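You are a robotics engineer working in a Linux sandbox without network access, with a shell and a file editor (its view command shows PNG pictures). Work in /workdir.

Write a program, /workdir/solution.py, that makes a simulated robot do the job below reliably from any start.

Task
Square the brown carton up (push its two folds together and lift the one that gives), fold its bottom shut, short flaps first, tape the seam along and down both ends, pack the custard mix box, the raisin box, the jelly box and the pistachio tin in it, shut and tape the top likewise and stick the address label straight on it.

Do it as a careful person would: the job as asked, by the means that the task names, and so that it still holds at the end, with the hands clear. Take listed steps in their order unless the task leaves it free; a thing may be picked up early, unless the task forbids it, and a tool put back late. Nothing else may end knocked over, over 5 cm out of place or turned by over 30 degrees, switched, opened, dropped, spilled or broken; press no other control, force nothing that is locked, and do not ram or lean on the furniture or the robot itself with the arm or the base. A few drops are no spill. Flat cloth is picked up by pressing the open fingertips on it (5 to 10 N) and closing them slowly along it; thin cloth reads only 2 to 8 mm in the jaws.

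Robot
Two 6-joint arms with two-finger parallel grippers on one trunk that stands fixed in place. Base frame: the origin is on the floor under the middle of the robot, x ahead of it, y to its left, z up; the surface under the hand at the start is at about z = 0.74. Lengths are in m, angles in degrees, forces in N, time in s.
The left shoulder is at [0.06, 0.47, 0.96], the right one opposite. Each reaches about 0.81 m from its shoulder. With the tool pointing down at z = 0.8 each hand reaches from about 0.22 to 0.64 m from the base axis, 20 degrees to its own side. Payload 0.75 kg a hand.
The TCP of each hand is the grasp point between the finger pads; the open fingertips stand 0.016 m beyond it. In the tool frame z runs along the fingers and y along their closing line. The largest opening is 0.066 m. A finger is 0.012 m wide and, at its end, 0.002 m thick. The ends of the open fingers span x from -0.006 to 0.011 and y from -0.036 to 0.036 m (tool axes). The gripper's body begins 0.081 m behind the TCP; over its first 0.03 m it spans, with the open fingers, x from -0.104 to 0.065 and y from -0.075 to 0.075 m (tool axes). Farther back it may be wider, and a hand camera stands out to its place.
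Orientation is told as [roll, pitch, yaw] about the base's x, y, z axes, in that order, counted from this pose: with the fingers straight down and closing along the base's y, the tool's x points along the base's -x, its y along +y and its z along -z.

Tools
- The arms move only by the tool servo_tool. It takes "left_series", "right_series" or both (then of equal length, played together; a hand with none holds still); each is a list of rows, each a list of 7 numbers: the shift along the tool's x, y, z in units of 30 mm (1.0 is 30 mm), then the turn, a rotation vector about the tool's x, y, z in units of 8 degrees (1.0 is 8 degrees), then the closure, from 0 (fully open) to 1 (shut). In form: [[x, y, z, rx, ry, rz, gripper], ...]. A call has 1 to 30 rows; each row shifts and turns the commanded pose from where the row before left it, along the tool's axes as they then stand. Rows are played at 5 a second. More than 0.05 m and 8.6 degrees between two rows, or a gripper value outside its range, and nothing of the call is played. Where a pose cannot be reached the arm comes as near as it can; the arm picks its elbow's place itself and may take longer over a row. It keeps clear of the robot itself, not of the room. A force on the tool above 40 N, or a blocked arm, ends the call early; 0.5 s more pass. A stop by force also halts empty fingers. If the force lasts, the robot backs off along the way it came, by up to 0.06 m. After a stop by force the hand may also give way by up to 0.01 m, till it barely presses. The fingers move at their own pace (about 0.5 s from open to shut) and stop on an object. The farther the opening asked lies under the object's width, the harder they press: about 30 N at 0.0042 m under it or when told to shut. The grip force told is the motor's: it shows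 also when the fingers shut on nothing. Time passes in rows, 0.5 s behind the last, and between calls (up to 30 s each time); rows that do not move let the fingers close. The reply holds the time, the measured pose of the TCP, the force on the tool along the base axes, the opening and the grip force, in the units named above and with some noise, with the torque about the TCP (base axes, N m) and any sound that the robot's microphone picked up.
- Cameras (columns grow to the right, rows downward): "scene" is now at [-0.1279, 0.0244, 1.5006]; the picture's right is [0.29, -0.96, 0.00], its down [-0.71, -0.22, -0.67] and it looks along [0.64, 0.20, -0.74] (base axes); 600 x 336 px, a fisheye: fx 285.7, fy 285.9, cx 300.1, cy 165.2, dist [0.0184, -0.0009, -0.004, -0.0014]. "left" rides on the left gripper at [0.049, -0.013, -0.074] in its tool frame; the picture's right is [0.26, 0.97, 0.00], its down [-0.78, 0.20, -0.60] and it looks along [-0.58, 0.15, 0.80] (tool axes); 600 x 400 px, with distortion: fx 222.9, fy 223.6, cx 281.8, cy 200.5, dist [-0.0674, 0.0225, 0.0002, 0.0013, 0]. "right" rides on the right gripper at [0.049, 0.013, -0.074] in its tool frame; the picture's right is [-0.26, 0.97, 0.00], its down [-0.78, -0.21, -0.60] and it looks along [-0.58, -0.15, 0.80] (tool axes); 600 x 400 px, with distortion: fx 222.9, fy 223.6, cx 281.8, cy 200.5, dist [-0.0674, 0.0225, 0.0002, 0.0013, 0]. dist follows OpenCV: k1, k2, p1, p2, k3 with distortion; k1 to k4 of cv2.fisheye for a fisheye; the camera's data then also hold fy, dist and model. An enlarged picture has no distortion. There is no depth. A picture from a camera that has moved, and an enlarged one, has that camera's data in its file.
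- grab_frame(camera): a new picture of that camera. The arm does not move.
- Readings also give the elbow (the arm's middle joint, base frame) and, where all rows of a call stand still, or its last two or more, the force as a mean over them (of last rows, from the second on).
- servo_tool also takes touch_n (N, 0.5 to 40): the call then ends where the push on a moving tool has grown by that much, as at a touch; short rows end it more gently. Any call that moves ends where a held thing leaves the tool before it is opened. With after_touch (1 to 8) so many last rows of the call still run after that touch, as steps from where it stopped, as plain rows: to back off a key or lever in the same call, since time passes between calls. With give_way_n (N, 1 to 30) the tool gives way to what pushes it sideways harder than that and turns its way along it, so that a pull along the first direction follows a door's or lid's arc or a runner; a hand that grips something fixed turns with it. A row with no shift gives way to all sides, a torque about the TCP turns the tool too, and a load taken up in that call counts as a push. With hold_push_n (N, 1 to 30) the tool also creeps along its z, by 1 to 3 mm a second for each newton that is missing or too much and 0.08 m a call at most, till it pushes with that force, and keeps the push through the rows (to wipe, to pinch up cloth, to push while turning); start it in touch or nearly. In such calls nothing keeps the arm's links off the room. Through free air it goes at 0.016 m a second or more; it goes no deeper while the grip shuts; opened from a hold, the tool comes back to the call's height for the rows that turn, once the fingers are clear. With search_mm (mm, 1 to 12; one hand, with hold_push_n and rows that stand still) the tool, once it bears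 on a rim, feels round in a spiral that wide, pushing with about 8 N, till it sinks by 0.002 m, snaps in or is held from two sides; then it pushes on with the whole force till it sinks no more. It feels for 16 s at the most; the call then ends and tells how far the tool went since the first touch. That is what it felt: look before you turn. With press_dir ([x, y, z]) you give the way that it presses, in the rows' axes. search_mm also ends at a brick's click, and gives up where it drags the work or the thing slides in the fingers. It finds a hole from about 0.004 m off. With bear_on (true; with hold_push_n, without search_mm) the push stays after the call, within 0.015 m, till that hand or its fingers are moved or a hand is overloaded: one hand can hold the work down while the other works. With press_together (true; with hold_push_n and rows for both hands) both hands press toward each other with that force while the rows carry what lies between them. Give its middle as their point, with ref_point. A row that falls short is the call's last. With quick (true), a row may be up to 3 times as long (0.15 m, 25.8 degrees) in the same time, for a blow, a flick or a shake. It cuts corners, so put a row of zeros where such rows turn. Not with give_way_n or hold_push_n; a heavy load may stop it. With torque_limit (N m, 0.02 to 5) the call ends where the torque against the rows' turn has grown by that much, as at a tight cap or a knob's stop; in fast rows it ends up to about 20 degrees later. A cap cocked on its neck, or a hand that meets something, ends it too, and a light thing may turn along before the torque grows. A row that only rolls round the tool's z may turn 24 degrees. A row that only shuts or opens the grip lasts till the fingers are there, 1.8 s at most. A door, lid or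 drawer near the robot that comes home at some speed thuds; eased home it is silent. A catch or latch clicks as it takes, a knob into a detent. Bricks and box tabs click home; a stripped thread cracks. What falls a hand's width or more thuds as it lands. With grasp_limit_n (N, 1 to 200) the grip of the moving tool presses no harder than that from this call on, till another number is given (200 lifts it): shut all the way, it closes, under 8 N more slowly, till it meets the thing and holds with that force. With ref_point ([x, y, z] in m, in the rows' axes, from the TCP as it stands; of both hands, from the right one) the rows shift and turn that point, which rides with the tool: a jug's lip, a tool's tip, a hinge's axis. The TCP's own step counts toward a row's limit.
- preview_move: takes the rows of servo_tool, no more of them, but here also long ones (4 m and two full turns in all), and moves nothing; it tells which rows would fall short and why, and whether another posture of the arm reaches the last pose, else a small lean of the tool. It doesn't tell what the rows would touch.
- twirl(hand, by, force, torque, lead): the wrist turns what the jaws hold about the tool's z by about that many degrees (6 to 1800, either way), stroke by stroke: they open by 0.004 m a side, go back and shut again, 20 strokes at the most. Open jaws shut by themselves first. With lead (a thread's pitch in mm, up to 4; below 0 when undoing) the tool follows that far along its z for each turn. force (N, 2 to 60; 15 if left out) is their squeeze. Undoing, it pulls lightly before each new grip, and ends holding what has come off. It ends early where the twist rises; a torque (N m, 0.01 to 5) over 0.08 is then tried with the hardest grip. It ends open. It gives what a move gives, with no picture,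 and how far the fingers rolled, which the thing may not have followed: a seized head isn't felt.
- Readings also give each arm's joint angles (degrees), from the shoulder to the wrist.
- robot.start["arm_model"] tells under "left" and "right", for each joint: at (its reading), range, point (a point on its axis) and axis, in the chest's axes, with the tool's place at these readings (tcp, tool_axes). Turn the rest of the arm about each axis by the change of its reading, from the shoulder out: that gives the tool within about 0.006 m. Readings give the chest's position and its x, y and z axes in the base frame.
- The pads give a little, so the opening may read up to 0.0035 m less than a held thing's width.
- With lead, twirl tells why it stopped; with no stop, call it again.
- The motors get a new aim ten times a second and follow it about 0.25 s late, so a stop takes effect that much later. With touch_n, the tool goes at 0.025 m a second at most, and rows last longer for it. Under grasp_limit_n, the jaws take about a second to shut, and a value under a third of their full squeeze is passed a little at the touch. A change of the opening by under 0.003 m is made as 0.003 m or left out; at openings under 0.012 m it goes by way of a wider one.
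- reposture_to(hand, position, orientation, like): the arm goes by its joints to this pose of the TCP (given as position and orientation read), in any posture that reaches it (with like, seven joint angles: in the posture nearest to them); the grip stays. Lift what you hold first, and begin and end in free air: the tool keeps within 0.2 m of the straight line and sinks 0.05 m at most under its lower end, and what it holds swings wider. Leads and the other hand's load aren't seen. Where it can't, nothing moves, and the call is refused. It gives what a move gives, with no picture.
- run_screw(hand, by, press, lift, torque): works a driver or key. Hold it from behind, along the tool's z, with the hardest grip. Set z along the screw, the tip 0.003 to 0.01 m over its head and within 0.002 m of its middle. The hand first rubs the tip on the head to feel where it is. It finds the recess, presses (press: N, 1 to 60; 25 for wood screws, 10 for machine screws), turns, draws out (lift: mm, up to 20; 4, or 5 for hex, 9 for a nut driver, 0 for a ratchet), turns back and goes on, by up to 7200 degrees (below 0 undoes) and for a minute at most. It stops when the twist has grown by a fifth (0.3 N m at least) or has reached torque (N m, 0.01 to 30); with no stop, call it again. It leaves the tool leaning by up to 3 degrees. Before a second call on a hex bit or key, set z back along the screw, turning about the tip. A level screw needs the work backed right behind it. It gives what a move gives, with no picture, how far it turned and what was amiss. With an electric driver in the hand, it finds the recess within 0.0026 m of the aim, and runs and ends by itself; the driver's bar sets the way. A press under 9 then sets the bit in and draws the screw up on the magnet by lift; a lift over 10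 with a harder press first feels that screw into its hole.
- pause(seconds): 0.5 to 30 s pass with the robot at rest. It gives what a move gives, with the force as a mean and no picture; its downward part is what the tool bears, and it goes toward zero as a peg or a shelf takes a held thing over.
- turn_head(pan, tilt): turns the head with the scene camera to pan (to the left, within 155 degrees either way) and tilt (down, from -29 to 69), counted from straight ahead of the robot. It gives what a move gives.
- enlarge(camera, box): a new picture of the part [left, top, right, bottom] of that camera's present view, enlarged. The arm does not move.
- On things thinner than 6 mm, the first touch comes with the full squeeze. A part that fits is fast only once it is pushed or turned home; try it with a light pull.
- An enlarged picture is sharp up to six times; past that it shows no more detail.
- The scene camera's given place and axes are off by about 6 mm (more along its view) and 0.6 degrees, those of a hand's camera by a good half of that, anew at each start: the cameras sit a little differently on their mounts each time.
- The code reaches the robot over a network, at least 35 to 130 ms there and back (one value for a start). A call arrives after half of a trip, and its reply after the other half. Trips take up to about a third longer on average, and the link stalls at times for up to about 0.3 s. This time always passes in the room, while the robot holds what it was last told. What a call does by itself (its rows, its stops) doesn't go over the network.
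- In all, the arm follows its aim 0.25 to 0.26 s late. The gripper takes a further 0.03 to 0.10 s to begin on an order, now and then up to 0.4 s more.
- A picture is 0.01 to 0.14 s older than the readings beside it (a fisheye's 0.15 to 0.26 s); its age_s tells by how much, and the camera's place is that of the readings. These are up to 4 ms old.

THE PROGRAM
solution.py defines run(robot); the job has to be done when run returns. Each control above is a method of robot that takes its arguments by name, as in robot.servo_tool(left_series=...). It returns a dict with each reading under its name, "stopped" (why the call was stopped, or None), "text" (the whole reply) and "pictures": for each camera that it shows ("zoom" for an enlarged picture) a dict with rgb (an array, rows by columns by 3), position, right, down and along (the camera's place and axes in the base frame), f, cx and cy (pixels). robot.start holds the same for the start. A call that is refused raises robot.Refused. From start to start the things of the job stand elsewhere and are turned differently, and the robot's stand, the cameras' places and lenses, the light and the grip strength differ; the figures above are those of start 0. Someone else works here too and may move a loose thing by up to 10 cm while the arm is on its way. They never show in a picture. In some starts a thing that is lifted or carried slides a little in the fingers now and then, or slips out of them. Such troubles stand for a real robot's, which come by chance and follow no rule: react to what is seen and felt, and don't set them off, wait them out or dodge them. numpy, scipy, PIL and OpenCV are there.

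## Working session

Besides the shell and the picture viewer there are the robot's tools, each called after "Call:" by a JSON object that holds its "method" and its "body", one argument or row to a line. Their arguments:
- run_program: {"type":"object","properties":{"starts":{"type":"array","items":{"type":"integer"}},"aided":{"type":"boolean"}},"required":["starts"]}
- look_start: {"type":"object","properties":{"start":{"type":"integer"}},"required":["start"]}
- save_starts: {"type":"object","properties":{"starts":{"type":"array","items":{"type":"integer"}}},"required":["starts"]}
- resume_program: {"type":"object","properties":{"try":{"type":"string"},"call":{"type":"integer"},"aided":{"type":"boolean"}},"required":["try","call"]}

Start 0 reads:
time_s: 0.0
left_position: [0.4532, 0.2563, 0.9779]
left_orientation: [0.5, 0.8, -0.1]
left_force: [-0.5, -0.7, 0.2]
left_torque: [0.01, 0.02, 0.02]
left_finger_gap: 0.0661
left_finger_force: 0.0
left_joint angles: [28.6, 19.1, 0.0, 79.8, -0.1, 82.1, 28.4]
left_elbow: [0.1959, 0.3959, 1.2241]
right_position: [0.3303, -0.1224, 0.9925]
right_orientation: [-0.7, 0.6, 0.3]
right_force: [0.3, 0.2, 0.6]
right_torque: [0.02, -0.04, -0.02]
right_finger_gap: 0.0661
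right_finger_force: 0.0
right_joint angles: [52.1, 17.2, 0.0, 79.8, 0.0, 83.9, 51.8]
right_elbow: [0.1489, -0.3552, 1.2291]
chest position: [0.0001, -0.0, 0.9601]
chest axes: [[1.0, 0.0, 0.0], [0.0, 1.0, 0.0], [0.0, 0.0, 1.0]]
head pan, tilt: [17.1, 47.9]
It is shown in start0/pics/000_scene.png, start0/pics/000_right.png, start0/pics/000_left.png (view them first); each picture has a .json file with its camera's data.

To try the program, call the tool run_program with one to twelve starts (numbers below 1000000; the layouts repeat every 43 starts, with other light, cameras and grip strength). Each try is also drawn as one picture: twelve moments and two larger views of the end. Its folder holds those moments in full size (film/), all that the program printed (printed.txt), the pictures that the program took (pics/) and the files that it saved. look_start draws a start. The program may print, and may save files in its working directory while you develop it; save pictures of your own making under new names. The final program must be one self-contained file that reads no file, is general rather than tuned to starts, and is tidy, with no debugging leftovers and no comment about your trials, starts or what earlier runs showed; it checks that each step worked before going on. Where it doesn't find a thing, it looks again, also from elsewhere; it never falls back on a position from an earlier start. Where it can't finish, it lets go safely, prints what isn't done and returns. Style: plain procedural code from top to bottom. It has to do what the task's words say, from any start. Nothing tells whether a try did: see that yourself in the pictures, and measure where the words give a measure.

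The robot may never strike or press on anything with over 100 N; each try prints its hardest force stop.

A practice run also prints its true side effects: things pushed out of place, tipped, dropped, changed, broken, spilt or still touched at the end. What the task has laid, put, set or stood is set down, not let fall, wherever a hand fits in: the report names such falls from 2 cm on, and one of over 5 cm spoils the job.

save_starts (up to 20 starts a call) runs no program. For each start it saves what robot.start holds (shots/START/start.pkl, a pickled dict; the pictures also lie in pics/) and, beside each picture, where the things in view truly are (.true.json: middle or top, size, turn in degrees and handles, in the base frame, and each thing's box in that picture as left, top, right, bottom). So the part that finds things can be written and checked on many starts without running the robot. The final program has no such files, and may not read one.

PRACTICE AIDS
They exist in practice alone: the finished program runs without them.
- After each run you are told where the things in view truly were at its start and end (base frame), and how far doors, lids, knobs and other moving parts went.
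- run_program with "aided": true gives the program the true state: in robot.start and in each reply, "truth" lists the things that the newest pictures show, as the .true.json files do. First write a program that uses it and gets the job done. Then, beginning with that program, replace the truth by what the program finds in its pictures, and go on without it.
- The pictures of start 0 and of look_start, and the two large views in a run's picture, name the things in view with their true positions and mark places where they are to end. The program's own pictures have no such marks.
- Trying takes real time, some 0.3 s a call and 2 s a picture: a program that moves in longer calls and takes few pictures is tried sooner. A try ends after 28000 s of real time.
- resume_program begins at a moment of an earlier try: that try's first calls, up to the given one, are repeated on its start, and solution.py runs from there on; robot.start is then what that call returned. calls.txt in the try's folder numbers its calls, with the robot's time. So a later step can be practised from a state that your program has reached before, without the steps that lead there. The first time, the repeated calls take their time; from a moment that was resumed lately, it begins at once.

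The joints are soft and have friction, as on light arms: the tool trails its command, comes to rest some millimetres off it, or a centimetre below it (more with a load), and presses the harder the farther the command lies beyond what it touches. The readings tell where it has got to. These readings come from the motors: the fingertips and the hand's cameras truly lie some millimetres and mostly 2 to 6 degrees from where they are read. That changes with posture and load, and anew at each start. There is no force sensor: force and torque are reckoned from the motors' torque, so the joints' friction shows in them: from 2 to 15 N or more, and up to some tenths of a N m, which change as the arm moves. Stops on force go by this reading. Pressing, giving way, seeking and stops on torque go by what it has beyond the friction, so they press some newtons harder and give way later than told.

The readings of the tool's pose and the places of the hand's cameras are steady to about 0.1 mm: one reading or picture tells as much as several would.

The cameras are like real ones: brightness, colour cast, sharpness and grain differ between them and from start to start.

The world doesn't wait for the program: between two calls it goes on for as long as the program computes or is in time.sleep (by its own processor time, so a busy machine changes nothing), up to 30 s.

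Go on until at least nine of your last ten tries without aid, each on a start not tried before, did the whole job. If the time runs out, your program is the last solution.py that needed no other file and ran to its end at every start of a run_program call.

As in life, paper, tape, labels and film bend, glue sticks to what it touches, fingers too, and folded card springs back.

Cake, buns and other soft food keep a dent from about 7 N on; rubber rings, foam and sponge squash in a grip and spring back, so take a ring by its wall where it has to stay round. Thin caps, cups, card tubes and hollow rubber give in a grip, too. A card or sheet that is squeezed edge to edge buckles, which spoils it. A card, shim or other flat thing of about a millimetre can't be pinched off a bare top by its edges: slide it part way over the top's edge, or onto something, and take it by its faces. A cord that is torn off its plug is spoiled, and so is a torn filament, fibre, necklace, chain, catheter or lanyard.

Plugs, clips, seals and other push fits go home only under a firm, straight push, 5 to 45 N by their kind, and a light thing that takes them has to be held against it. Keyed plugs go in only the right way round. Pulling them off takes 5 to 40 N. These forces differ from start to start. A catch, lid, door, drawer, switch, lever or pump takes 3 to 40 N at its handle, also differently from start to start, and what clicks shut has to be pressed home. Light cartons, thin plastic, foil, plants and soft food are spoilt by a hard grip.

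```bash
cd /workdir; ls -laR . | head -50; nproc; free -g; python3 -c "import cv2, numpy, scipy; print(cv2.__version__, numpy.__version__, scipy.__version__)"; cat start0/pics/*.json
```

```text
.:
total 16
drwxr-xr-x  4 agent agent 4096 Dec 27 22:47 .
drwxr-xr-x 22 root  root  4096 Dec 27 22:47 ..
drwxr-xr-x  2 agent agent 4096 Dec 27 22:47 pics
drwxr-xr-x  3 agent agent 4096 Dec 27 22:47 start0

./pics:
total 8
drwxr-xr-x 2 agent agent 4096 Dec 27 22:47 .
drwxr-xr-x 4 agent agent 4096 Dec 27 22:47 ..

./start0:
total 12
drwxr-xr-x 3 agent agent 4096 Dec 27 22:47 .
drwxr-xr-x 4 agent agent 4096 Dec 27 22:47 ..
drwxr-xr-x 2 agent agent 4096 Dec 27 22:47 pics

./start0/pics:
total 956
drwxr-xr-x 2 agent agent   4096 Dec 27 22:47 .
drwxr-xr-x 3 agent agent   4096 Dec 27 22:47 ..
-rw-r--r-- 1 agent agent    274 Jan  1  1970 000_left.json
-rw-r--r-- 1 agent agent 281823 Jan  1  1970 000_left.png
-rw-r--r-- 1 agent agent    279 Jan  1  1970 000_right.json
-rw-r--r-- 1 agent agent 386208 Jan  1  1970 000_right.png
-rw-r--r-- 1 agent agent    274 Jan  1  1970 000_scene.json
-rw-r--r-- 1 agent agent 285806 Jan  1  1970 000_scene.png
2
               total        used        free      shared  buff/cache   available
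Mem:               3           0           3           0           0           3
Swap:              0           0           0
4.12.0 2.3.5 1.16.1
{"position": [0.4051, 0.2429, 1.0524], "right": [-0.2533, 0.9673, 0.0119], "down": [0.784, 0.198, 0.5884], "along": [0.5668, 0.1584, -0.8085], "f": 222.9, "cx": 281.8, "cy": 200.5, "fy": 223.6, "dist": [-0.0674, 0.0225, 0.0002, 0.0013, 0], "model": "radial", "age_s": 0.036}{"position": [0.2828, -0.1093, 1.0667], "right": [0.2516, 0.9677, -0.0146], "down": [0.7824, -0.1946, 0.5917], "along": [0.5697, -0.1603, -0.8061], "f": 222.9, "cx": 281.8, "cy": 200.5, "fy": 223.6, "dist": [-0.0674, 0.0225, 0.0002, 0.0013, 0], "model": "radial", "age_s": 0.047}{"position": [-0.1279, 0.0244, 1.5006], "right": [0.2947, -0.9556, 0.0], "down": [-0.7094, -0.2188, -0.67], "along": [0.6402, 0.1975, -0.7424], "f": 285.7, "cx": 300.1, "cy": 165.2, "fy": 285.9, "dist": [0.0184, -0.0009, -0.004, -0.0014], "model": "fisheye", "age_s": 0.157}
```

View /workdir/start0/pics/000_scene.png

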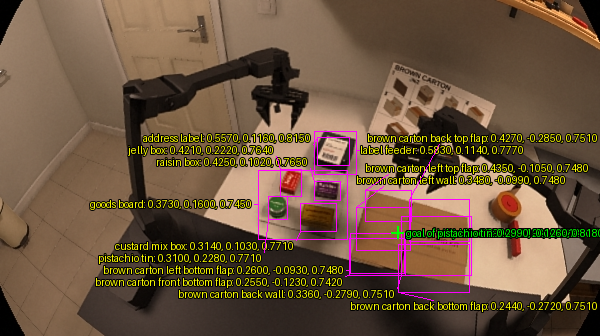

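View /workdir/start0/pics/000_right.png

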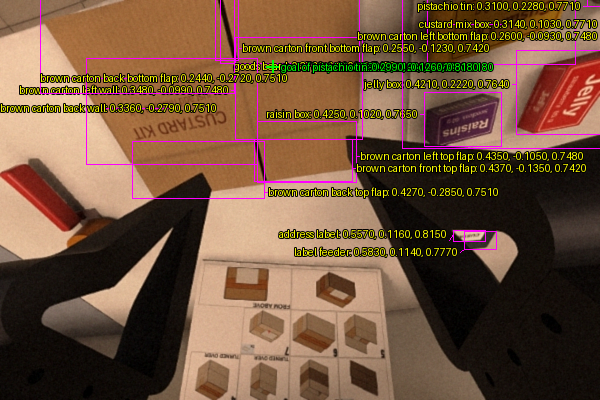

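View /workdir/start0/pics/000_left.png

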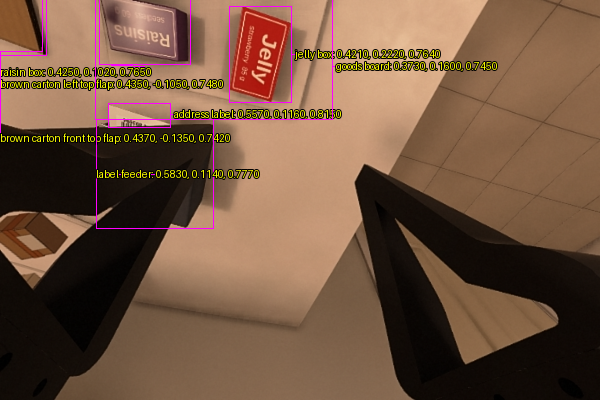

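Call:
{"method": "save_starts", "body": {
  "starts": [0,1,2,3,4,5,6,7,8,9,10,11,12,13,14,15,16,17,18,19]
}}

```text
shots/0: start.pkl, pics/000_scene.true.json, pics/000_right.true.json, pics/000_left.true.json
shots/1: start.pkl, pics/000_scene.true.json, pics/000_right.true.json, pics/000_left.true.json
shots/2: start.pkl, pics/000_scene.true.json, pics/000_right.true.json, pics/000_left.true.json
shots/3: start.pkl, pics/000_scene.true.json, pics/000_right.true.json, pics/000_left.true.json
shots/4: start.pkl, pics/000_scene.true.json, pics/000_right.true.json, pics/000_left.true.json
shots/5: start.pkl, pics/000_scene.true.json, pics/000_right.true.json, pics/000_left.true.json
shots/6: start.pkl, pics/000_scene.true.json, pics/000_right.true.json, pics/000_left.true.json
shots/7: start.pkl, pics/000_scene.true.json, pics/000_right.true.json, pics/000_left.true.json
shots/8: start.pkl, pics/000_scene.true.json, pics/000_right.true.json, pics/000_left.true.json
shots/9: start.pkl, pics/000_scene.true.json, pics/000_right.true.json, pics/000_left.true.json
shots/10: start.pkl, pics/000_scene.true.json, pics/000_right.true.json, pics/000_left.true.json
shots/11: start.pkl, pics/000_scene.true.json, pics/000_right.true.json, pics/000_left.true.json
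shots/12: start.pkl, pics/000_scene.true.json, pics/000_right.true.json, pics/000_left.true.json
shots/13: start.pkl, pics/000_scene.true.json, pics/000_right.true.json, pics/000_left.true.json
shots/14: start.pkl, pics/000_scene.true.json, pics/000_right.true.json, pics/000_left.true.json
shots/15: start.pkl, pics/000_scene.true.json, pics/000_right.true.json, pics/000_left.true.json
shots/16: start.pkl, pics/000_scene.true.json, pics/000_right.true.json, pics/000_left.true.json
shots/17: start.pkl, pics/000_scene.true.json, pics/000_right.true.json, pics/000_left.true.json
shots/18: start.pkl, pics/000_scene.true.json, pics/000_right.true.json, pics/000_left.true.json
shots/19: start.pkl, pics/000_scene.true.json, pics/000_right.true.json, pics/000_left.true.json
```

Call:
{"method": "look_start", "body": {
  "start": 1
}}

```text
time_s: 0.0
left_position: [0.3637, 0.204, 1.0288]
left_orientation: [0.5, 0.8, -0.2]
left_force: [0.0, 0.1, -0.1]
left_torque: [-0.02, -0.02, 0.02]
left_finger_gap: 0.066
left_finger_force: 0.1
left_joint angles: [41.2, 9.4, 0.0, 84.1, 0.1, 87.5, 40.9]
left_elbow: [0.1411, 0.3989, 1.246]
right_position: [0.2785, -0.0759, 1.0425]
right_orientation: [-0.7, 0.4, 0.3]
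right_force: [-0.7, -1.1, -0.6]
right_torque: [0.04, 0.01, -0.01]
right_finger_gap: 0.066
right_finger_force: 0.0
right_joint angles: [61.0, 19.0, 0.0, 67.5, 0.0, 94.3, 60.6]
right_elbow: [0.135, -0.3351, 1.2241]
chest position: [0.0001, -0.0001, 0.96]
chest axes: [[1.0, 0.0, 0.0], [0.0, 1.0, 0.0], [0.0, 0.0, 1.0]]
head pan, tilt: [-8.2, 65.0]
pictures: runs/002_start1/pics/000_scene.png, runs/002_start1/pics/000_right.png, runs/002_start1/pics/000_left.png
```

```bash
cd /workdir; ls shots/0 shots/0/pics; cat shots/0/pics/000_scene.true.json | python3 -m json.tool --compact | sed 's/},{/},\n{/g'; python3 -c "
import pickle
d=pickle.load(open('shots/0/start.pkl','rb'))
for k,v in d.items():
    if k=='pictures':
        for kk,vv in v.items(): print(kk,{a:(b if a!='rgb' else b.shape) for a,b in vv.items()})
    else: print(k,repr(v))
"
```

```text
shots/0:
pics
start.pkl

shots/0/pics:
000_left.json
000_left.png
000_left.true.json
000_right.json
000_right.png
000_right.true.json
000_scene.json
000_scene.png
000_scene.true.json
{"time_s":0.0,"things":[{"name":"custard mix box","centre":[0.314,0.103,0.771],"size":[0.095,0.052,0.042],"yaw":-85.0,"tilt":0,"foot_top_z":[0.75,0.792],"box":[300,203,336,231]},
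{"name":"brown carton inside","top":[0.299,-0.126,0.818],"size":[0.198,0.138],"yaw":-94.0},
{"name":"raisin box","centre":[0.425,0.102,0.765],"size":[0.072,0.046,0.03],"yaw":-85.0,"tilt":0,"foot_top_z":[0.75,0.78],"box":[314,181,340,200]},
{"name":"jelly box","centre":[0.421,0.222,0.764],"size":[0.078,0.05,0.028],"yaw":-1.0,"tilt":0,"foot_top_z":[0.75,0.778],"box":[280,169,301,196]},
{"name":"pistachio tin","centre":[0.31,0.228,0.771],"size":[0.055,0.055,0.043],"yaw":-88.0,"tilt":0,"foot_top_z":[0.75,0.793],"box":[268,196,287,219]},
{"name":"address label","centre":[0.557,0.116,0.815],"size":[0.076,0.114,0.0],"yaw":-94.0,"tilt":0,"foot_top_z":[0.814,0.816],"box":[317,137,349,165]},
{"name":"brown carton left wall","centre":[0.348,-0.099,0.748],"moves":"turns","axis":[-1.0,0.07,0.0],"pivot":[0.343,-0.174,0.749],"now":2.0,"shut_open":[90.0,0.0],"box":[356,207,410,250]},
{"name":"brown carton left bottom flap","centre":[0.26,-0.093,0.748],"handles":[[0.229,-0.115,0.749]],"moves":"turns","axis":[-0.07,-1.0,0.03],"pivot":[0.299,-0.096,0.748],"now":0.0,"shut_open":[90.0,0.0],"box":[350,233,404,273]},
{"name":"brown carton front bottom flap","centre":[0.255,-0.123,0.742],"handles":[[0.227,-0.087,0.742]],"moves":"turns","axis":[0.07,1.0,0.0],"pivot":[0.293,-0.125,0.742],"now":0.0,"shut_open":[90.0,0.0],"box":[349,238,405,275]},
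{"name":"brown carton left top flap","centre":[0.435,-0.105,0.748],"handles":[[0.465,-0.107,0.748]],"moves":"turns","axis":[0.07,1.0,-0.03],"pivot":[0.397,-0.102,0.748],"now":0.0,"shut_open":[90.0,0.0],"box":[365,190,411,221]},
{"name":"goods board","centre":[0.373,0.16,0.745],"size":[0.24,0.21,0.01],"yaw":-88.0,"tilt":0,"foot_top_z":[0.74,0.75],"box":[258,170,347,239]},
{"name":"brown carton front top flap","centre":[0.437,-0.135,0.742],"handles":[[0.466,-0.137,0.742]],"moves":"turns","axis":[-0.07,-1.0,0.0],"pivot":[0.399,-0.133,0.742],"now":0.0,"shut_open":[90.0,0.0]},
{"name":"label feeder","centre":[0.583,0.114,0.777],"size":[0.12,0.118,0.075],"yaw":-94.0,"tilt":0,"foot_top_z":[0.74,0.815],"box":[314,131,356,174]},
{"name":"brown carton back wall","centre":[0.336,-0.279,0.751],"moves":"turns","axis":[-1.0,0.07,0.0],"pivot":[0.328,-0.383,0.749],"now":178.0,"shut_open":[90.0,0.0],"box":[401,216,471,275]},
{"name":"brown carton back bottom flap","centre":[0.244,-0.272,0.751],"handles":[[0.212,-0.304,0.751]],"moves":"turns","axis":[-0.07,-1.0,0.0],"pivot":[0.283,-0.275,0.751],"now":0.0,"shut_open":[90.0,0.0],"box":[398,244,469,292]},
{"name":"brown carton back top flap","centre":[0.427,-0.285,0.751],"handles":[[0.456,-0.287,0.751]],"moves":"turns","axis":[0.07,1.0,0.0],"pivot":[0.389,-0.282,0.751],"now":0.0,"shut_open":[90.0,0.0],"box":[409,199,469,241]}]}
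stopped None
text 'time_s: 0.0\nleft_position: [0.4532, 0.2563, 0.9779]\nleft_orientation: [0.5, 0.8, -0.1]\nleft_force: [-0.5, -0.7, 0.2]\nleft_torque: [0.01, 0.02, 0.02]\nleft_finger_gap: 0.0661\nleft_finger_force: 0.0\nleft_joint angles: [28.6, 19.1, 0.0, 79.8, -0.1, 82.1, 28.4]\nleft_elbow: [0.1959, 0.3959, 1.2241]\nright_position: [0.3303, -0.1224, 0.9925]\nright_orientation: [-0.7, 0.6, 0.3]\nright_force: [0.3, 0.2, 0.6]\nright_torque: [0.02, -0.04, -0.02]\nright_finger_gap: 0.0661\nright_finger_force: 0.0\nright_joint angles: [52.1, 17.2, 0.0, 79.8, 0.0, 83.9, 51.8]\nright_elbow: [0.1489, -0.3552, 1.2291]\nchest position: [0.0001, -0.0, 0.9601]\nchest axes: [[1.0, 0.0, 0.0], [0.0, 1.0, 0.0], [0.0, 0.0, 1.0]]\nhead pan, tilt: [17.1, 47.9]'
time_s 0.0
left_position [0.4532, 0.2563, 0.9779]
left_orientation [0.5, 0.8, -0.1]
left_force [-0.5, -0.7, 0.2]
left_torque [0.01, 0.02, 0.02]
left_finger_gap 0.0661
left_finger_force 0.0
left_joint angles [28.6, 19.1, 0.0, 79.8, -0.1, 82.1, 28.4]
left_elbow [0.1959, 0.3959, 1.2241]
right_position [0.3303, -0.1224, 0.9925]
right_orientation [-0.7, 0.6, 0.3]
right_force [0.3, 0.2, 0.6]
right_torque [0.02, -0.04, -0.02]
right_finger_gap 0.0661
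right_finger_force 0.0
right_joint angles [52.1, 17.2, 0.0, 79.8, 0.0, 83.9, 51.8]
right_elbow [0.1489, -0.3552, 1.2291]
chest position [0.0001, -0.0, 0.9601]
chest axes [[1.0, 0.0, 0.0], [0.0, 1.0, 0.0], [0.0, 0.0, 1.0]]
head pan, tilt [17.1, 47.9]
scene {'position': array([-0.1279,  0.0244,  1.5006]), 'right': array([ 0.2947, -0.9556,  0.    ]), 'down': array([-0.7094, -0.2188, -0.67  ]), 'along': array([ 0.6402,  0.1975, -0.7424]), 'f': 285.7, 'cx': 300.1, 'cy': 165.2, 'fy': 285.9, 'dist': array([ 0.0184, -0.0009, -0.004 , -0.0014]), 'model': 'fisheye', 'age_s': 0.157, 'rgb': (336, 600, 3)}
right {'position': array([ 0.2828, -0.1093,  1.0667]), 'right': array([ 0.2516,  0.9677, -0.0146]), 'down': array([ 0.7824, -0.1946,  0.5917]), 'along': array([ 0.5697, -0.1603, -0.8061]), 'f': 222.9, 'cx': 281.8, 'cy': 200.5, 'fy': 223.6, 'dist': array([-0.0674,  0.0225,  0.0002,  0.0013,  0.    ]), 'model': 'radial', 'age_s': 0.047, 'rgb': (400, 600, 3)}
left {'position': array([0.4051, 0.2429, 1.0524]), 'right': array([-0.2533,  0.9673,  0.0119]), 'down': array([0.784 , 0.198 , 0.5884]), 'along': array([ 0.5668,  0.1584, -0.8085]), 'f': 222.9, 'cx': 281.8, 'cy': 200.5, 'fy': 223.6, 'dist': array([-0.0674,  0.0225,  0.0002,  0.0013,  0.    ]), 'model': 'radial', 'age_s': 0.036, 'rgb': (400, 600, 3)}
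arm_model {'left': {'at': [28.57, 19.09, 0.0, 79.8, -0.08, 82.07, 28.39], 'range': [[-175.0, 175.0], [-104.0, 70.0], [0.0, 0.0], [2.0, 178.0], [-175.0, 175.0], [-105.0, 126.0], [-175.0, 175.0]], 'point': [[0.06, 0.47, -0.048], [0.06, 0.47, 0.0], [0.06, 0.47, 0.0], [0.1956, 0.3962, 0.264], [0.3691, 0.3017, 0.2331], [0.4559, 0.2544, 0.2177], [0.4544, 0.2554, 0.113]], 'axis': [[0.0, 0.0, -1.0], [0.4783, 0.8782, 0.0], [0.0, 0.0, 0.0], [0.4783, 0.8782, 0.0], [-0.8677, 0.4725, 0.1545], [0.4785, 0.8781, 0.0014], [0.0139, -0.0092, 0.9999]], 'slides': [False, False, False, False, False, False, False], 'tcp': [0.4532, 0.2563, 0.018], 'tool_axes': [[-0.9999, 0.0026, 0.0132], [0.0027, 1.0, 0.0092], [-0.0131, 0.0092, -0.9999]]}, 'right': {'at': [52.12, 17.22, 0.0, 79.83, 0.05, 83.88, 51.82], 'range': [[-175.0, 175.0], [-104.0, 70.0], [0.0, 0.0], [2.0, 178.0], [-175.0, 175.0], [-105.0, 126.0], [-175.0, 175.0]], 'point': [[0.06, -0.47, -0.0481], [0.06, -0.47, 0.0], [0.06, -0.47, 0.0], [0.1494, -0.355, 0.2689], [0.2713, -0.1983, 0.2444], [0.3322, -0.12, 0.2321], [0.3311, -0.1213, 0.1274]], 'axis': [[0.0, 0.0, 1.0], [-0.7893, 0.6139, 0.0], [0.0, 0.0, 0.0], [-0.7893, 0.6139, 0.0], [0.6093, 0.7834, -0.1228], [-0.7893, 0.614, 0.0008], [-0.0106, -0.0124, -0.9999]], 'slides': [False, False, False, False, False, False, False], 'tcp': [0.3302, -0.1225, 0.0324], 'tool_axes': [[-0.9999, -0.0044, 0.0099], [-0.0045, 0.9999, -0.0123], [-0.0098, -0.0124, -0.9999]]}}
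```

View /workdir/runs/002_start1/pics/000_scene.png

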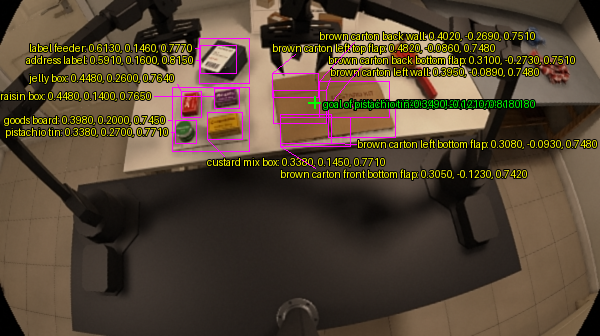

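```bash
cd /workdir; mkdir -p v; cat > montage.py <<'E'
import sys
from PIL import Image, ImageDraw
def montage(files,out,cols=3,scale=1.0):
    ims=[Image.open(f).convert('RGB') for f in files]
    w=int(max(i.width for i in ims)*scale);h=int(max(i.height for i in ims)*scale)
    rows=(len(ims)+cols-1)//cols
    M=Image.new('RGB',(w*cols,h*rows))
    for k,(i,f) in enumerate(zip(ims,files)):
        i=i.resize((int(i.width*scale),int(i.height*scale)),Image.LANCZOS)
        ImageDraw.Draw(i).text((3,3),'/'.join(f.split('/')[-3:]),fill=(0,255,0))
        M.paste(i,((k%cols)*w,(k//cols)*h))
    M.save(out)
if __name__=='__main__':
    montage(sys.argv[4:],sys.argv[1],int(sys.argv[2]),float(sys.argv[3]))
E
python3 montage.py v/m1.png 3 1 shots/{0..11}/pics/000_scene.png
python3 - <<'E'
import json,glob
for s in range(20):
    T={}
    for c in ['scene','left','right']:
        for t in json.load(open(f'/workdir/shots/{s}/pics/000_{c}.true.json'))['things']: T[t['name']]=t
    if s==0: print(list(T))
    print(s, ' | '.join(f"{n[:14]} {t.get('centre',t.get('top'))} {t.get('size')} {t.get('yaw')}" for n,t in T.items() if 'wall' not in n and 'flap' not in n and ('box' not in n or s<2) and 'tin' not in n and 'address' not in n))
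E
```

```text
['custard mix box', 'brown carton inside', 'raisin box', 'jelly box', 'pistachio tin', 'address label', 'brown carton left wall', 'brown carton left bottom flap', 'brown carton front bottom flap', 'brown carton left top flap', 'goods board', 'brown carton front top flap', 'label feeder', 'brown carton back wall', 'brown carton back bottom flap', 'brown carton back top flap']
0 custard mix bo [0.314, 0.103, 0.771] [0.095, 0.052, 0.042] -85.0 | brown carton i [0.299, -0.126, 0.818] [0.198, 0.138] -94.0 | raisin box [0.425, 0.102, 0.765] [0.072, 0.046, 0.03] -85.0 | jelly box [0.421, 0.222, 0.764] [0.078, 0.05, 0.028] -1.0 | goods board [0.373, 0.16, 0.745] [0.24, 0.21, 0.01] -88.0 | label feeder [0.583, 0.114, 0.777] [0.12, 0.118, 0.075] -94.0
1 brown carton [0.396, -0.12, 0.742] [0.21, 0.106, 0.004] -88.0 | custard mix bo [0.338, 0.145, 0.771] [0.095, 0.052, 0.042] -87.0 | brown carton i [0.349, -0.121, 0.818] [0.198, 0.138] -88.0 | raisin box [0.448, 0.14, 0.765] [0.072, 0.046, 0.03] -87.0 | jelly box [0.448, 0.26, 0.764] [0.078, 0.05, 0.028] -3.0 | goods board [0.398, 0.2, 0.745] [0.24, 0.21, 0.01] -90.0 | label feeder [0.613, 0.146, 0.777] [0.12, 0.118, 0.075] -122.0
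2 brown carton i [0.38, -0.312, 0.818] [0.198, 0.138] -97.0
3 brown carton [0.451, -0.134, 0.742] [0.21, 0.106, 0.004] -98.0 | brown carton i [0.404, -0.127, 0.818] [0.198, 0.138] -98.0 | goods board [0.398, 0.15, 0.745] [0.24, 0.21, 0.01] -90.0
4 brown carton [0.403, -0.134, 0.742] [0.21, 0.106, 0.004] -84.0 | brown carton i [0.356, -0.139, 0.818] [0.198, 0.138] -84.0 | goods board [0.388, 0.131, 0.745] [0.24, 0.21, 0.01] -95.0
5 brown carton [0.412, -0.14, 0.742] [0.21, 0.106, 0.004] -74.0 | brown carton i [0.366, -0.152, 0.818] [0.198, 0.138] -74.0 | goods board [0.398, 0.187, 0.745] [0.24, 0.21, 0.01] -106.0
6 brown carton [0.381, -0.045, 0.742] [0.21, 0.106, 0.004] -79.0 | brown carton i [0.335, -0.054, 0.818] [0.198, 0.138] -79.0 | goods board [0.367, 0.248, 0.745] [0.24, 0.21, 0.01] 110.0
7 brown carton [0.398, -0.175, 0.742] [0.21, 0.106, 0.004] -98.0 | brown carton i [0.351, -0.169, 0.818] [0.198, 0.138] -98.0 | goods board [0.424, 0.163, 0.745] [0.24, 0.21, 0.01] -108.0
8 brown carton [0.468, -0.031, 0.742] [0.21, 0.106, 0.004] -76.0 | brown carton i [0.422, -0.042, 0.818] [0.198, 0.138] -76.0 | goods board [0.43, 0.269, 0.745] [0.24, 0.21, 0.01] 60.0 | label feeder [0.674, 0.213, 0.777] [0.12, 0.118, 0.075] -75.0
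9 brown carton [0.402, -0.173, 0.742] [0.21, 0.106, 0.004] -91.0 | brown carton i [0.355, -0.172, 0.818] [0.198, 0.138] -91.0 | goods board [0.383, 0.139, 0.745] [0.24, 0.21, 0.01] -94.0
10 brown carton [0.441, -0.085, 0.742] [0.21, 0.106, 0.004] -109.0 | brown carton i [0.397, -0.07, 0.818] [0.198, 0.138] -109.0 | goods board [0.348, 0.2, 0.745] [0.24, 0.21, 0.01] -90.0 | label feeder [0.598, 0.15, 0.777] [0.12, 0.118, 0.075] -90.0
11 brown carton i [0.406, -0.123, 0.818] [0.198, 0.138] -104.0 | goods board [0.348, 0.15, 0.745] [0.24, 0.21, 0.01] -90.0 | label feeder [0.595, 0.076, 0.777] [0.12, 0.118, 0.075] -70.0
12 brown carton [0.424, -0.077, 0.742] [0.21, 0.106, 0.004] -96.0 | brown carton i [0.377, -0.073, 0.818] [0.198, 0.138] -96.0 | goods board [0.358, 0.227, 0.745] [0.24, 0.21, 0.01] -98.0
13 brown carton i [0.348, -0.043, 0.818] [0.198, 0.138] -76.0 | goods board [0.37, 0.233, 0.745] [0.24, 0.21, 0.01] -89.0 | label feeder [0.658, 0.213, 0.777] [0.12, 0.118, 0.075] -97.0
14 brown carton i [0.351, -0.057, 0.818] [0.198, 0.138] 7.0 | goods board [0.374, 0.275, 0.745] [0.24, 0.21, 0.01] -172.0 | label feeder [0.643, 0.213, 0.777] [0.12, 0.118, 0.075] -114.0
15 brown carton [0.36, -0.169, 0.742] [0.21, 0.106, 0.004] -66.0 | brown carton i [0.316, -0.188, 0.818] [0.198, 0.138] -66.0 | goods board [0.366, 0.128, 0.745] [0.24, 0.21, 0.01] -97.0
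16 brown carton [0.391, -0.053, 0.742] [0.21, 0.106, 0.004] -94.0 | brown carton i [0.344, -0.049, 0.818] [0.198, 0.138] -94.0 | goods board [0.359, 0.247, 0.745] [0.24, 0.21, 0.01] 83.0
17 brown carton [0.401, -0.031, 0.742] [0.21, 0.106, 0.004] -71.0 | brown carton i [0.356, -0.046, 0.818] [0.198, 0.138] -71.0 | goods board [0.384, 0.232, 0.745] [0.24, 0.21, 0.01] -91.0
18 brown carton i [0.259, -0.037, 0.818] [0.198, 0.138] -101.0 | goods board [0.358, 0.26, 0.745] [0.24, 0.21, 0.01] -91.0 | label feeder [0.55, 0.194, 0.777] [0.12, 0.118, 0.075] -81.0
19 brown carton [0.397, -0.025, 0.742] [0.21, 0.106, 0.004] -90.0 | brown carton i [0.35, -0.025, 0.818] [0.198, 0.138] -90.0 | goods board [0.348, 0.25, 0.745] [0.24, 0.21, 0.01] -90.0
```

View /workdir/v/m1.png

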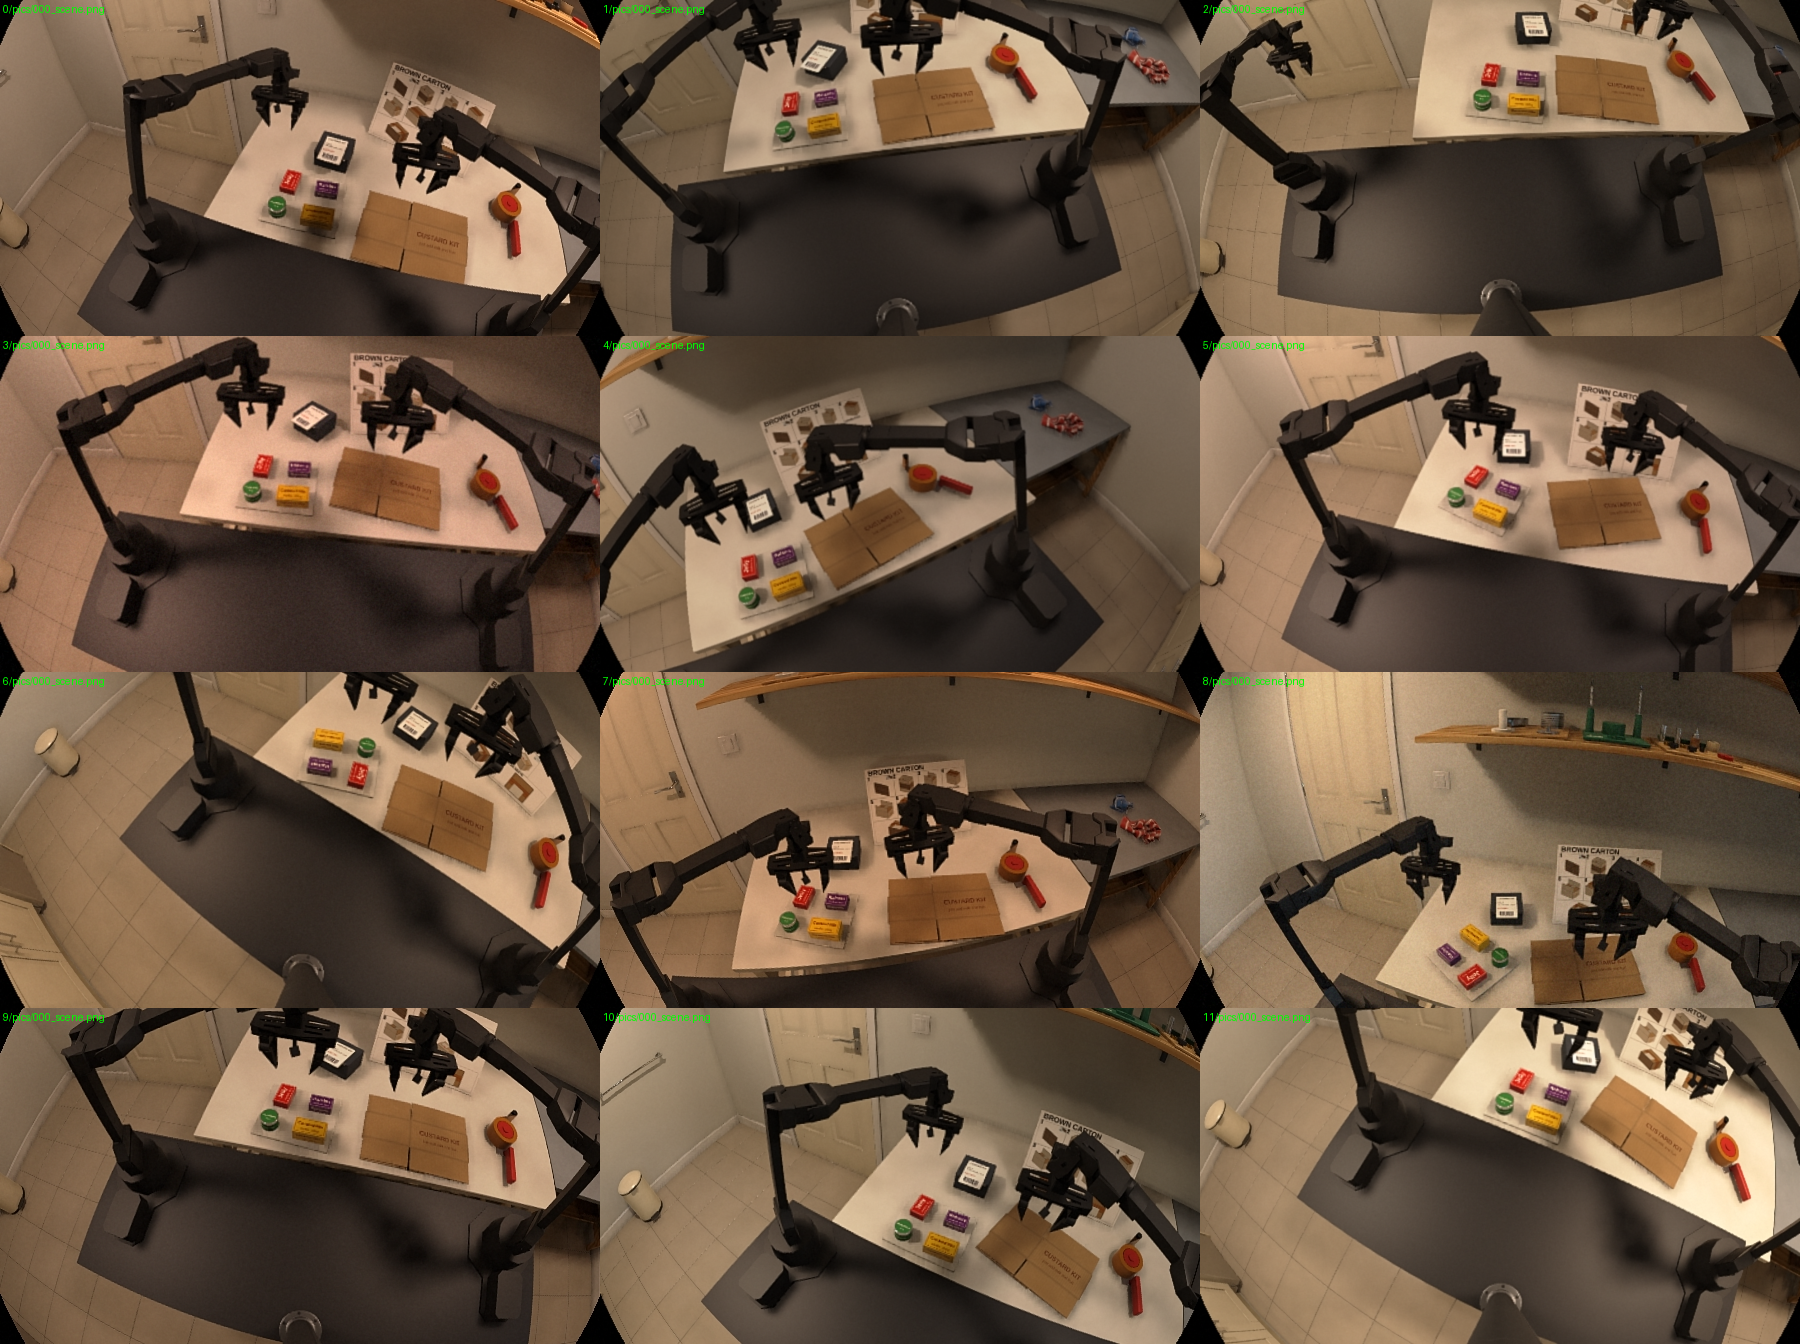

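```bash
cd /workdir; cat > solution.py <<'E'
import numpy as np, pickle
from scipy.spatial.transform import Rotation as Rot
R0=np.diag([-1.,1,-1])
def ori(o): return Rot.from_euler('xyz',o,degrees=True).as_matrix()@R0
def rows_to(p,R,p1,R1,n,g):
    rows=[]
    rv=Rot.from_matrix(R.T@R1).as_rotvec()/n
    d=(p1-p)/n
    for i in range(n):
        rows.append(list(R.T@d/0.03)+list(np.degrees(rv)/8)+[g])
        R=R@Rot.from_rotvec(rv).as_matrix()
    return rows
def box(pic,c,w):
    d=np.array(c)-pic['position']
    x,y,z=d@pic['right'],d@pic['down'],d@pic['along']
    r=np.hypot(x,y);th=np.arctan2(r,z)
    k=pic['dist'];td=th*(1+k[0]*th**2+k[1]*th**4+k[2]*th**6+k[3]*th**8)
    u=pic['cx']+pic['f']*td*x/r;v=pic['cy']+pic['fy']*td*y/r
    return [int(u-w),int(v-w*.66),int(u+w),int(v+w*.66)]
def run(robot):
    s=robot.start
    L=rows_to(np.array(s['left_position']),ori(s['left_orientation']),np.array([.3,.5,1.05]),ori([0,0,0]),15,0)
    Rr=rows_to(np.array(s['right_position']),ori(s['right_orientation']),np.array([.35,-.55,1.1]),ori([0,0,0]),15,0)
    r=robot.servo_tool(left_series=L,right_series=Rr)
    print(r['text']); print(r.keys(), r['pictures'].keys()); print(r.get('truth'))
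    r=robot.turn_head(pan=-8,tilt=45)
    print(r['text']); print(r['pictures'].keys())
    r=robot.grab_frame(camera='scene')
    print(r['text'])
    p=r['pictures']['scene']
    for c,w in [([.68,-.17,.88],90),([.68,-.10,.95],45),([.68,-.24,.95],45),([.65,-.10,.83],45),([.65,-.24,.83],45),([.39,-.48,.77],50),([.58,.11,.79],40),([.34,-.2,.75],80),([.37,.16,.75],60)]:
        r=robot.enlarge(camera='scene',box=box(p,c,w))
        print(r['text'],{k:(v if k!='rgb' else v.shape) for k,v in r['pictures']['zoom'].items()})
E
```

```text
(no output)
```

Call:
{"method": "run_program", "body": {
  "starts": [0],
  "aided": true
}}

```text
start 0: the program ran to its end; ended at 6 s after 12 calls; force stops 0; side effects: none; picture: runs/003_start0/film.png
truly, at the start (base frame, m): custard mix box middle [0.314, 0.103, 0.771], turned -85.0 degrees; brown carton inside top [0.299, -0.126, 0.818], turned -94.0 degrees; raisin box middle [0.425, 0.102, 0.765], turned -85.0 degrees; jelly box middle [0.421, 0.222, 0.764], turned -1.0 degrees; pistachio tin middle [0.31, 0.228, 0.771], turned -88.0 degrees; address label middle [0.557, 0.116, 0.815], turned -94.0 degrees; brown carton left wall middle [0.348, -0.099, 0.748], turned to 2.0 degrees (shut 90.0, open 0.0); brown carton left bottom flap middle [0.26, -0.093, 0.748], turned to 0.0 degrees (shut 90.0, open 0.0); brown carton front bottom flap middle [0.255, -0.123, 0.742], turned to 0.0 degrees (shut 90.0, open 0.0); brown carton left top flap middle [0.435, -0.105, 0.748], turned to 0.0 degrees (shut 90.0, open 0.0); goods board middle [0.373, 0.16, 0.745], turned -88.0 degrees; brown carton front top flap middle [0.437, -0.135, 0.742], turned to 0.0 degrees (shut 90.0, open 0.0); label feeder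 middle [0.583, 0.114, 0.777], turned -94.0 degrees; brown carton back wall middle [0.336, -0.279, 0.751], turned to 178.0 degrees (shut 90.0, open 0.0); brown carton back bottom flap middle [0.244, -0.272, 0.751], turned to 0.0 degrees (shut 90.0, open 0.0); brown carton back top flap middle [0.427, -0.285, 0.751], turned to 0.0 degrees (shut 90.0, open 0.0)
truly, at the end (base frame, m): brown carton middle [0.346, -0.129, 0.742], turned -94.0 degrees; custard mix box middle [0.314, 0.103, 0.771], turned -85.0 degrees; brown carton inside top [0.299, -0.126, 0.818], turned -94.0 degrees; raisin box middle [0.425, 0.102, 0.765], turned -85.0 degrees; jelly box middle [0.421, 0.222, 0.764], turned -1.0 degrees; pistachio tin middle [0.31, 0.228, 0.771], turned -88.0 degrees; address label middle [0.557, 0.116, 0.815], turned -94.0 degrees; red tape gun middle [0.491, -0.56, 0.769], turned -3.0 degrees; brown carton right wall middle [0.334, -0.309, 0.744], turned to 2.0 degrees (shut 90.0, open 0.0); brown carton right top flap middle [0.421, -0.315, 0.744], turned to -0.0 degrees (shut 90.0, open 0.0); brown carton back wall middle [0.336, -0.279, 0.751], turned to 178.0 degrees (shut 90.0, open 0.0); brown carton back top flap middle [0.427, -0.285, 0.751], turned to 0.0 degrees (shut 90.0, open 0.0)
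truly, parts that move: brown carton left wall turns from 90 (shut) to 0 (open) degrees: 2 at the start, 2 to 2 on the way, 2 at the end; brown carton left bottom flap turns from 90 (shut) to 0 (open) degrees: 0 at the start, 0 to 0 on the way, 0 at the end; brown carton front bottom flap turns from 90 (shut) to 0 (open) degrees: 0 at the start, 0 to 0 on the way, 0 at the end; brown carton left top flap turns from 90 (shut) to 0 (open) degrees: 0 at the start, 0 to 0 on the way, 0 at the end; brown carton front top flap turns from 90 (shut) to 0 (open) degrees: 0 at the start, 0 to 0 on the way, 0 at the end; brown carton back wall turns from 90 (shut) to 0 (open) degrees: 178 at the start, 178 to 178 on the way, 178 at the end; brown carton back bottom flap turns from 90 (shut) to 0 (open) degrees: 0 at the start, 0 to 0 on the way, 0 at the end; brown carton back top flap turns from 90 (shut) to 0 (open) degrees: 0 at the start, 0 to 0 on the way, 0 at the end
7.5, 'cy': 427.7, 'age_s': 0.188, 'rgb': (600, 600, 3)}
6.44 times; it has an f, cx and cy of its own {'position': array([-0.1223, -0.0118,  1.5049]), 'right': array([-0.1378, -0.9905,  0.    ]), 'down': array([-0.6999,  0.0974, -0.7076]), 'along': array([ 0.7008, -0.0975, -0.7066]), 'f': 1839.5, 'cx': 347.9, 'cy': 649.5, 'age_s': 0.159, 'rgb': (600, 600, 3)}
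6.34 times; it has an f, cx and cy of its own {'position': array([-0.1223, -0.0118,  1.5049]), 'right': array([-0.1378, -0.9905,  0.    ]), 'down': array([-0.6999,  0.0974, -0.7076]), 'along': array([ 0.7008, -0.0975, -0.7066]), 'f': 1811.9, 'cx': 79.0, 'cy': 668.0, 'age_s': 0.186, 'rgb': (600, 600, 3)}
6.55 times; it has an f, cx and cy of its own {'position': array([-0.1223, -0.0118,  1.5049]), 'right': array([-0.1378, -0.9905,  0.    ]), 'down': array([-0.6999,  0.0974, -0.7076]), 'along': array([ 0.7008, -0.0975, -0.7066]), 'f': 1870.5, 'cx': 341.1, 'cy': 435.1, 'age_s': 0.179, 'rgb': (600, 600, 3)}
6.46 times; it has an f, cx and cy of its own {'position': array([-0.1223, -0.0118,  1.5049]), 'right': array([-0.1378, -0.9905,  0.    ]), 'down': array([-0.6999,  0.0974, -0.7076]), 'along': array([ 0.7008, -0.0975, -0.7066]), 'f': 1844.6, 'cx': 85.4, 'cy': 458.5, 'age_s': 0.183, 'rgb': (600, 600, 3)}
4.91 times; it has an f, cx and cy of its own {'position': array([-0.1223, -0.0118,  1.5049]), 'right': array([-0.1378, -0.9905,  0.    ]), 'down': array([-0.6999,  0.0974, -0.7076]), 'along': array([ 0.7008, -0.0975, -0.7066]), 'f': 1401.9, 'cx': -318.5, 'cy': 111.0, 'age_s': 0.187, 'rgb': (600, 600, 3)}
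7.07 times; it has an f, cx and cy of its own {'position': array([-0.1223, -0.0118,  1.5049]), 'right': array([-0.1378, -0.9905,  0.    ]), 'down': array([-0.6999,  0.0974, -0.7076]), 'along': array([ 0.7008, -0.0975, -0.7066]), 'f': 2020.9, 'cx': 756.4, 'cy': 245.6, 'age_s': 0.18, 'rgb': (600, 600, 3)}
3.40 times; it has an f, cx and cy of its own {'position': array([-0.1223, -0.0118,  1.5049]), 'right': array([-0.1378, -0.9905,  0.    ]), 'down': array([-0.6999,  0.0974, -0.7076]), 'along': array([ 0.7008, -0.0975, -0.7066]), 'f': 970.0, 'cx': 148.0, 'cy': 70.4, 'age_s': 0.184, 'rgb': (600, 600, 3)}
4.35 times; it has an f, cx and cy of its own {'position': array([-0.1223, -0.0118,  1.5049]), 'right': array([-0.1378, -0.9905,  0.    ]), 'down': array([-0.6999,  0.0974, -0.7076]), 'along': array([ 0.7008, -0.0975, -0.7066]), 'f': 1243.5, 'cx': 670.4, 'cy': -14.5, 'age_s': 0.188, 'rgb': (600, 600, 3)}
```

```bash
cd /workdir; ls runs/003_start0 runs/003_start0/*/; cat runs/003_start0/calls.txt; head -c 2500 runs/003_start0/printed.txt; python3 montage.py v/m.png 3 1 runs/003_start0/pics/*zoom.png
```

```text
runs/003_start0:
calls.txt
film
film.png
pics
printed.txt
solution.py

runs/003_start0/film/:
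00_0s.png
01_0s.png
02_0s.png
03_5s.png
04_5s.png
05_5s.png
06_5s.png
07_5s.png
08_5s.png
09_6s.png
10_6s.png
11_6s.png

runs/003_start0/pics/:
000_left.json
000_left.png
000_right.json
000_right.png
000_scene.json
000_scene.png
003_scene.json
003_scene.png
004_zoom.json
004_zoom.png
005_zoom.json
005_zoom.png
006_zoom.json
006_zoom.png
007_zoom.json
007_zoom.png
008_zoom.json
008_zoom.png
009_zoom.json
009_zoom.png
010_zoom.json
010_zoom.png
011_zoom.json
011_zoom.png
012_zoom.json
012_zoom.png
1 3.6 s servo_tool
2 4.9 s turn_head
3 5.0 s grab_frame
4 5.0 s enlarge
5 5.1 s enlarge
6 5.2 s enlarge
7 5.2 s enlarge
8 5.3 s enlarge
9 5.4 s enlarge
10 5.4 s enlarge
11 5.5 s enlarge
12 5.6 s enlarge
time_s: 3.6
left_position: [0.3015, 0.4985, 1.0497]
left_orientation: [-0.3, -0.3, -0.1]
left_force: [3.2, 1.1, 1.4]
left_torque: [-0.01, -0.13, 0.0]
left_finger_gap: 0.0661
left_finger_force: 0.0
left_joint angles: [-7.0, -22.1, 0.0, 114.2, 0.3, 87.7, -7.2]
left_elbow: [0.0031, 0.463, 1.2601]
right_position: [0.3497, -0.5493, 1.0946]
right_orientation: [0.9, 0.1, -0.1]
right_force: [-3.8, 0.3, -2.5]
right_torque: [-0.06, -0.09, -0.02]
right_finger_gap: 0.0661
right_finger_force: 0.0
right_joint angles: [-15.9, -10.7, 0.0, 95.2, 0.9, 95.8, -15.7]
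right_elbow: [0.0631, -0.471, 1.2659]
left joints allow a turn about the tool's z of: [160.0, -180.0]
right joints allow a turn about the tool's z of: [190.0, -160.0]
chest position: [0.0001, -0.0, 0.9601]
chest axes: [[1.0, 0.0, 0.0], [0.0, 1.0, 0.0], [0.0, 0.0, 1.0]]
head pan, tilt: [17.1, 47.9]
dict_keys(['stopped', 'text', 'time_s', 'left_position', 'left_orientation', 'left_force', 'left_torque', 'left_finger_gap', 'left_finger_force', 'left_joint angles', 'left_elbow', 'right_position', 'right_orientation', 'right_force', 'right_torque', 'right_finger_gap', 'right_finger_force', 'right_joint angles', 'right_elbow', "left joints allow a turn about the tool's z of", "right joints allow a turn about the tool's z of", 'chest position', 'chest axes', 'head pan, tilt', 'truth', 'pictures']) dict_keys([])
[{'name': 'custard mix box', 'centre': [0.314, 0.103, 0.771], 'size': [0.095, 0.052, 0.042], 'yaw': -85.0, 'tilt': 0, 'foot_top_z': [0.75, 0.792]}, {'name': 'brown carton inside', 'top': [0.299, -0.126, 0.818], 'size': [0.198, 0.138], 'yaw': -94.0}, {'name': 'raisin box', 'centre': [0.425, 0.102, 0.765], 'size': [0.072, 0.046, 0.03], 'yaw': -85.0, 'tilt': 0, 'foot_top_z': [0.75, 0.78]}, {'name': 'jelly box', 'centre': [0.421, 0.222, 0.764], 'size': [0.078, 0.05, 0.028], 'yaw': -1.0, 'tilt': 0, 'foot_top_z': [0.75, 0.778]}, {'name': 'pistachio tin', 'centre': [0.31, 0.228, 0.771], 'size': [0.055, 0.055, 0.043], 'yaw': -88.0, 'tilt': 0, 'foot_top_z': [0.75, 0.793]}, {'name': 'address label', 'centre': [0.557, 0.116, 0.815], 'size': [0.076, 0.114, 0.0], 'yaw': -94.0, 'tilt': 0, 'foot_top_z': [0.814, 0.816]}, {'name': 'red tape gun', 'centre': [0.491, -0.56, 0.769], 'size': [0.307, 0.125, 0.058], 'yaw': -3.0, 'tilt': 0, 'foot_top_z': [0.74, 0.798], 'handles': [[0.397, -0.573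, 0.769]]}, {'name': 'brown carton back wall', 'centre': [0.336, -0.279, 0.751], 'moves': 'turns', 'axis': [-1.0, 0.07, 0.0], 'pivot': [0.328, -0.
```

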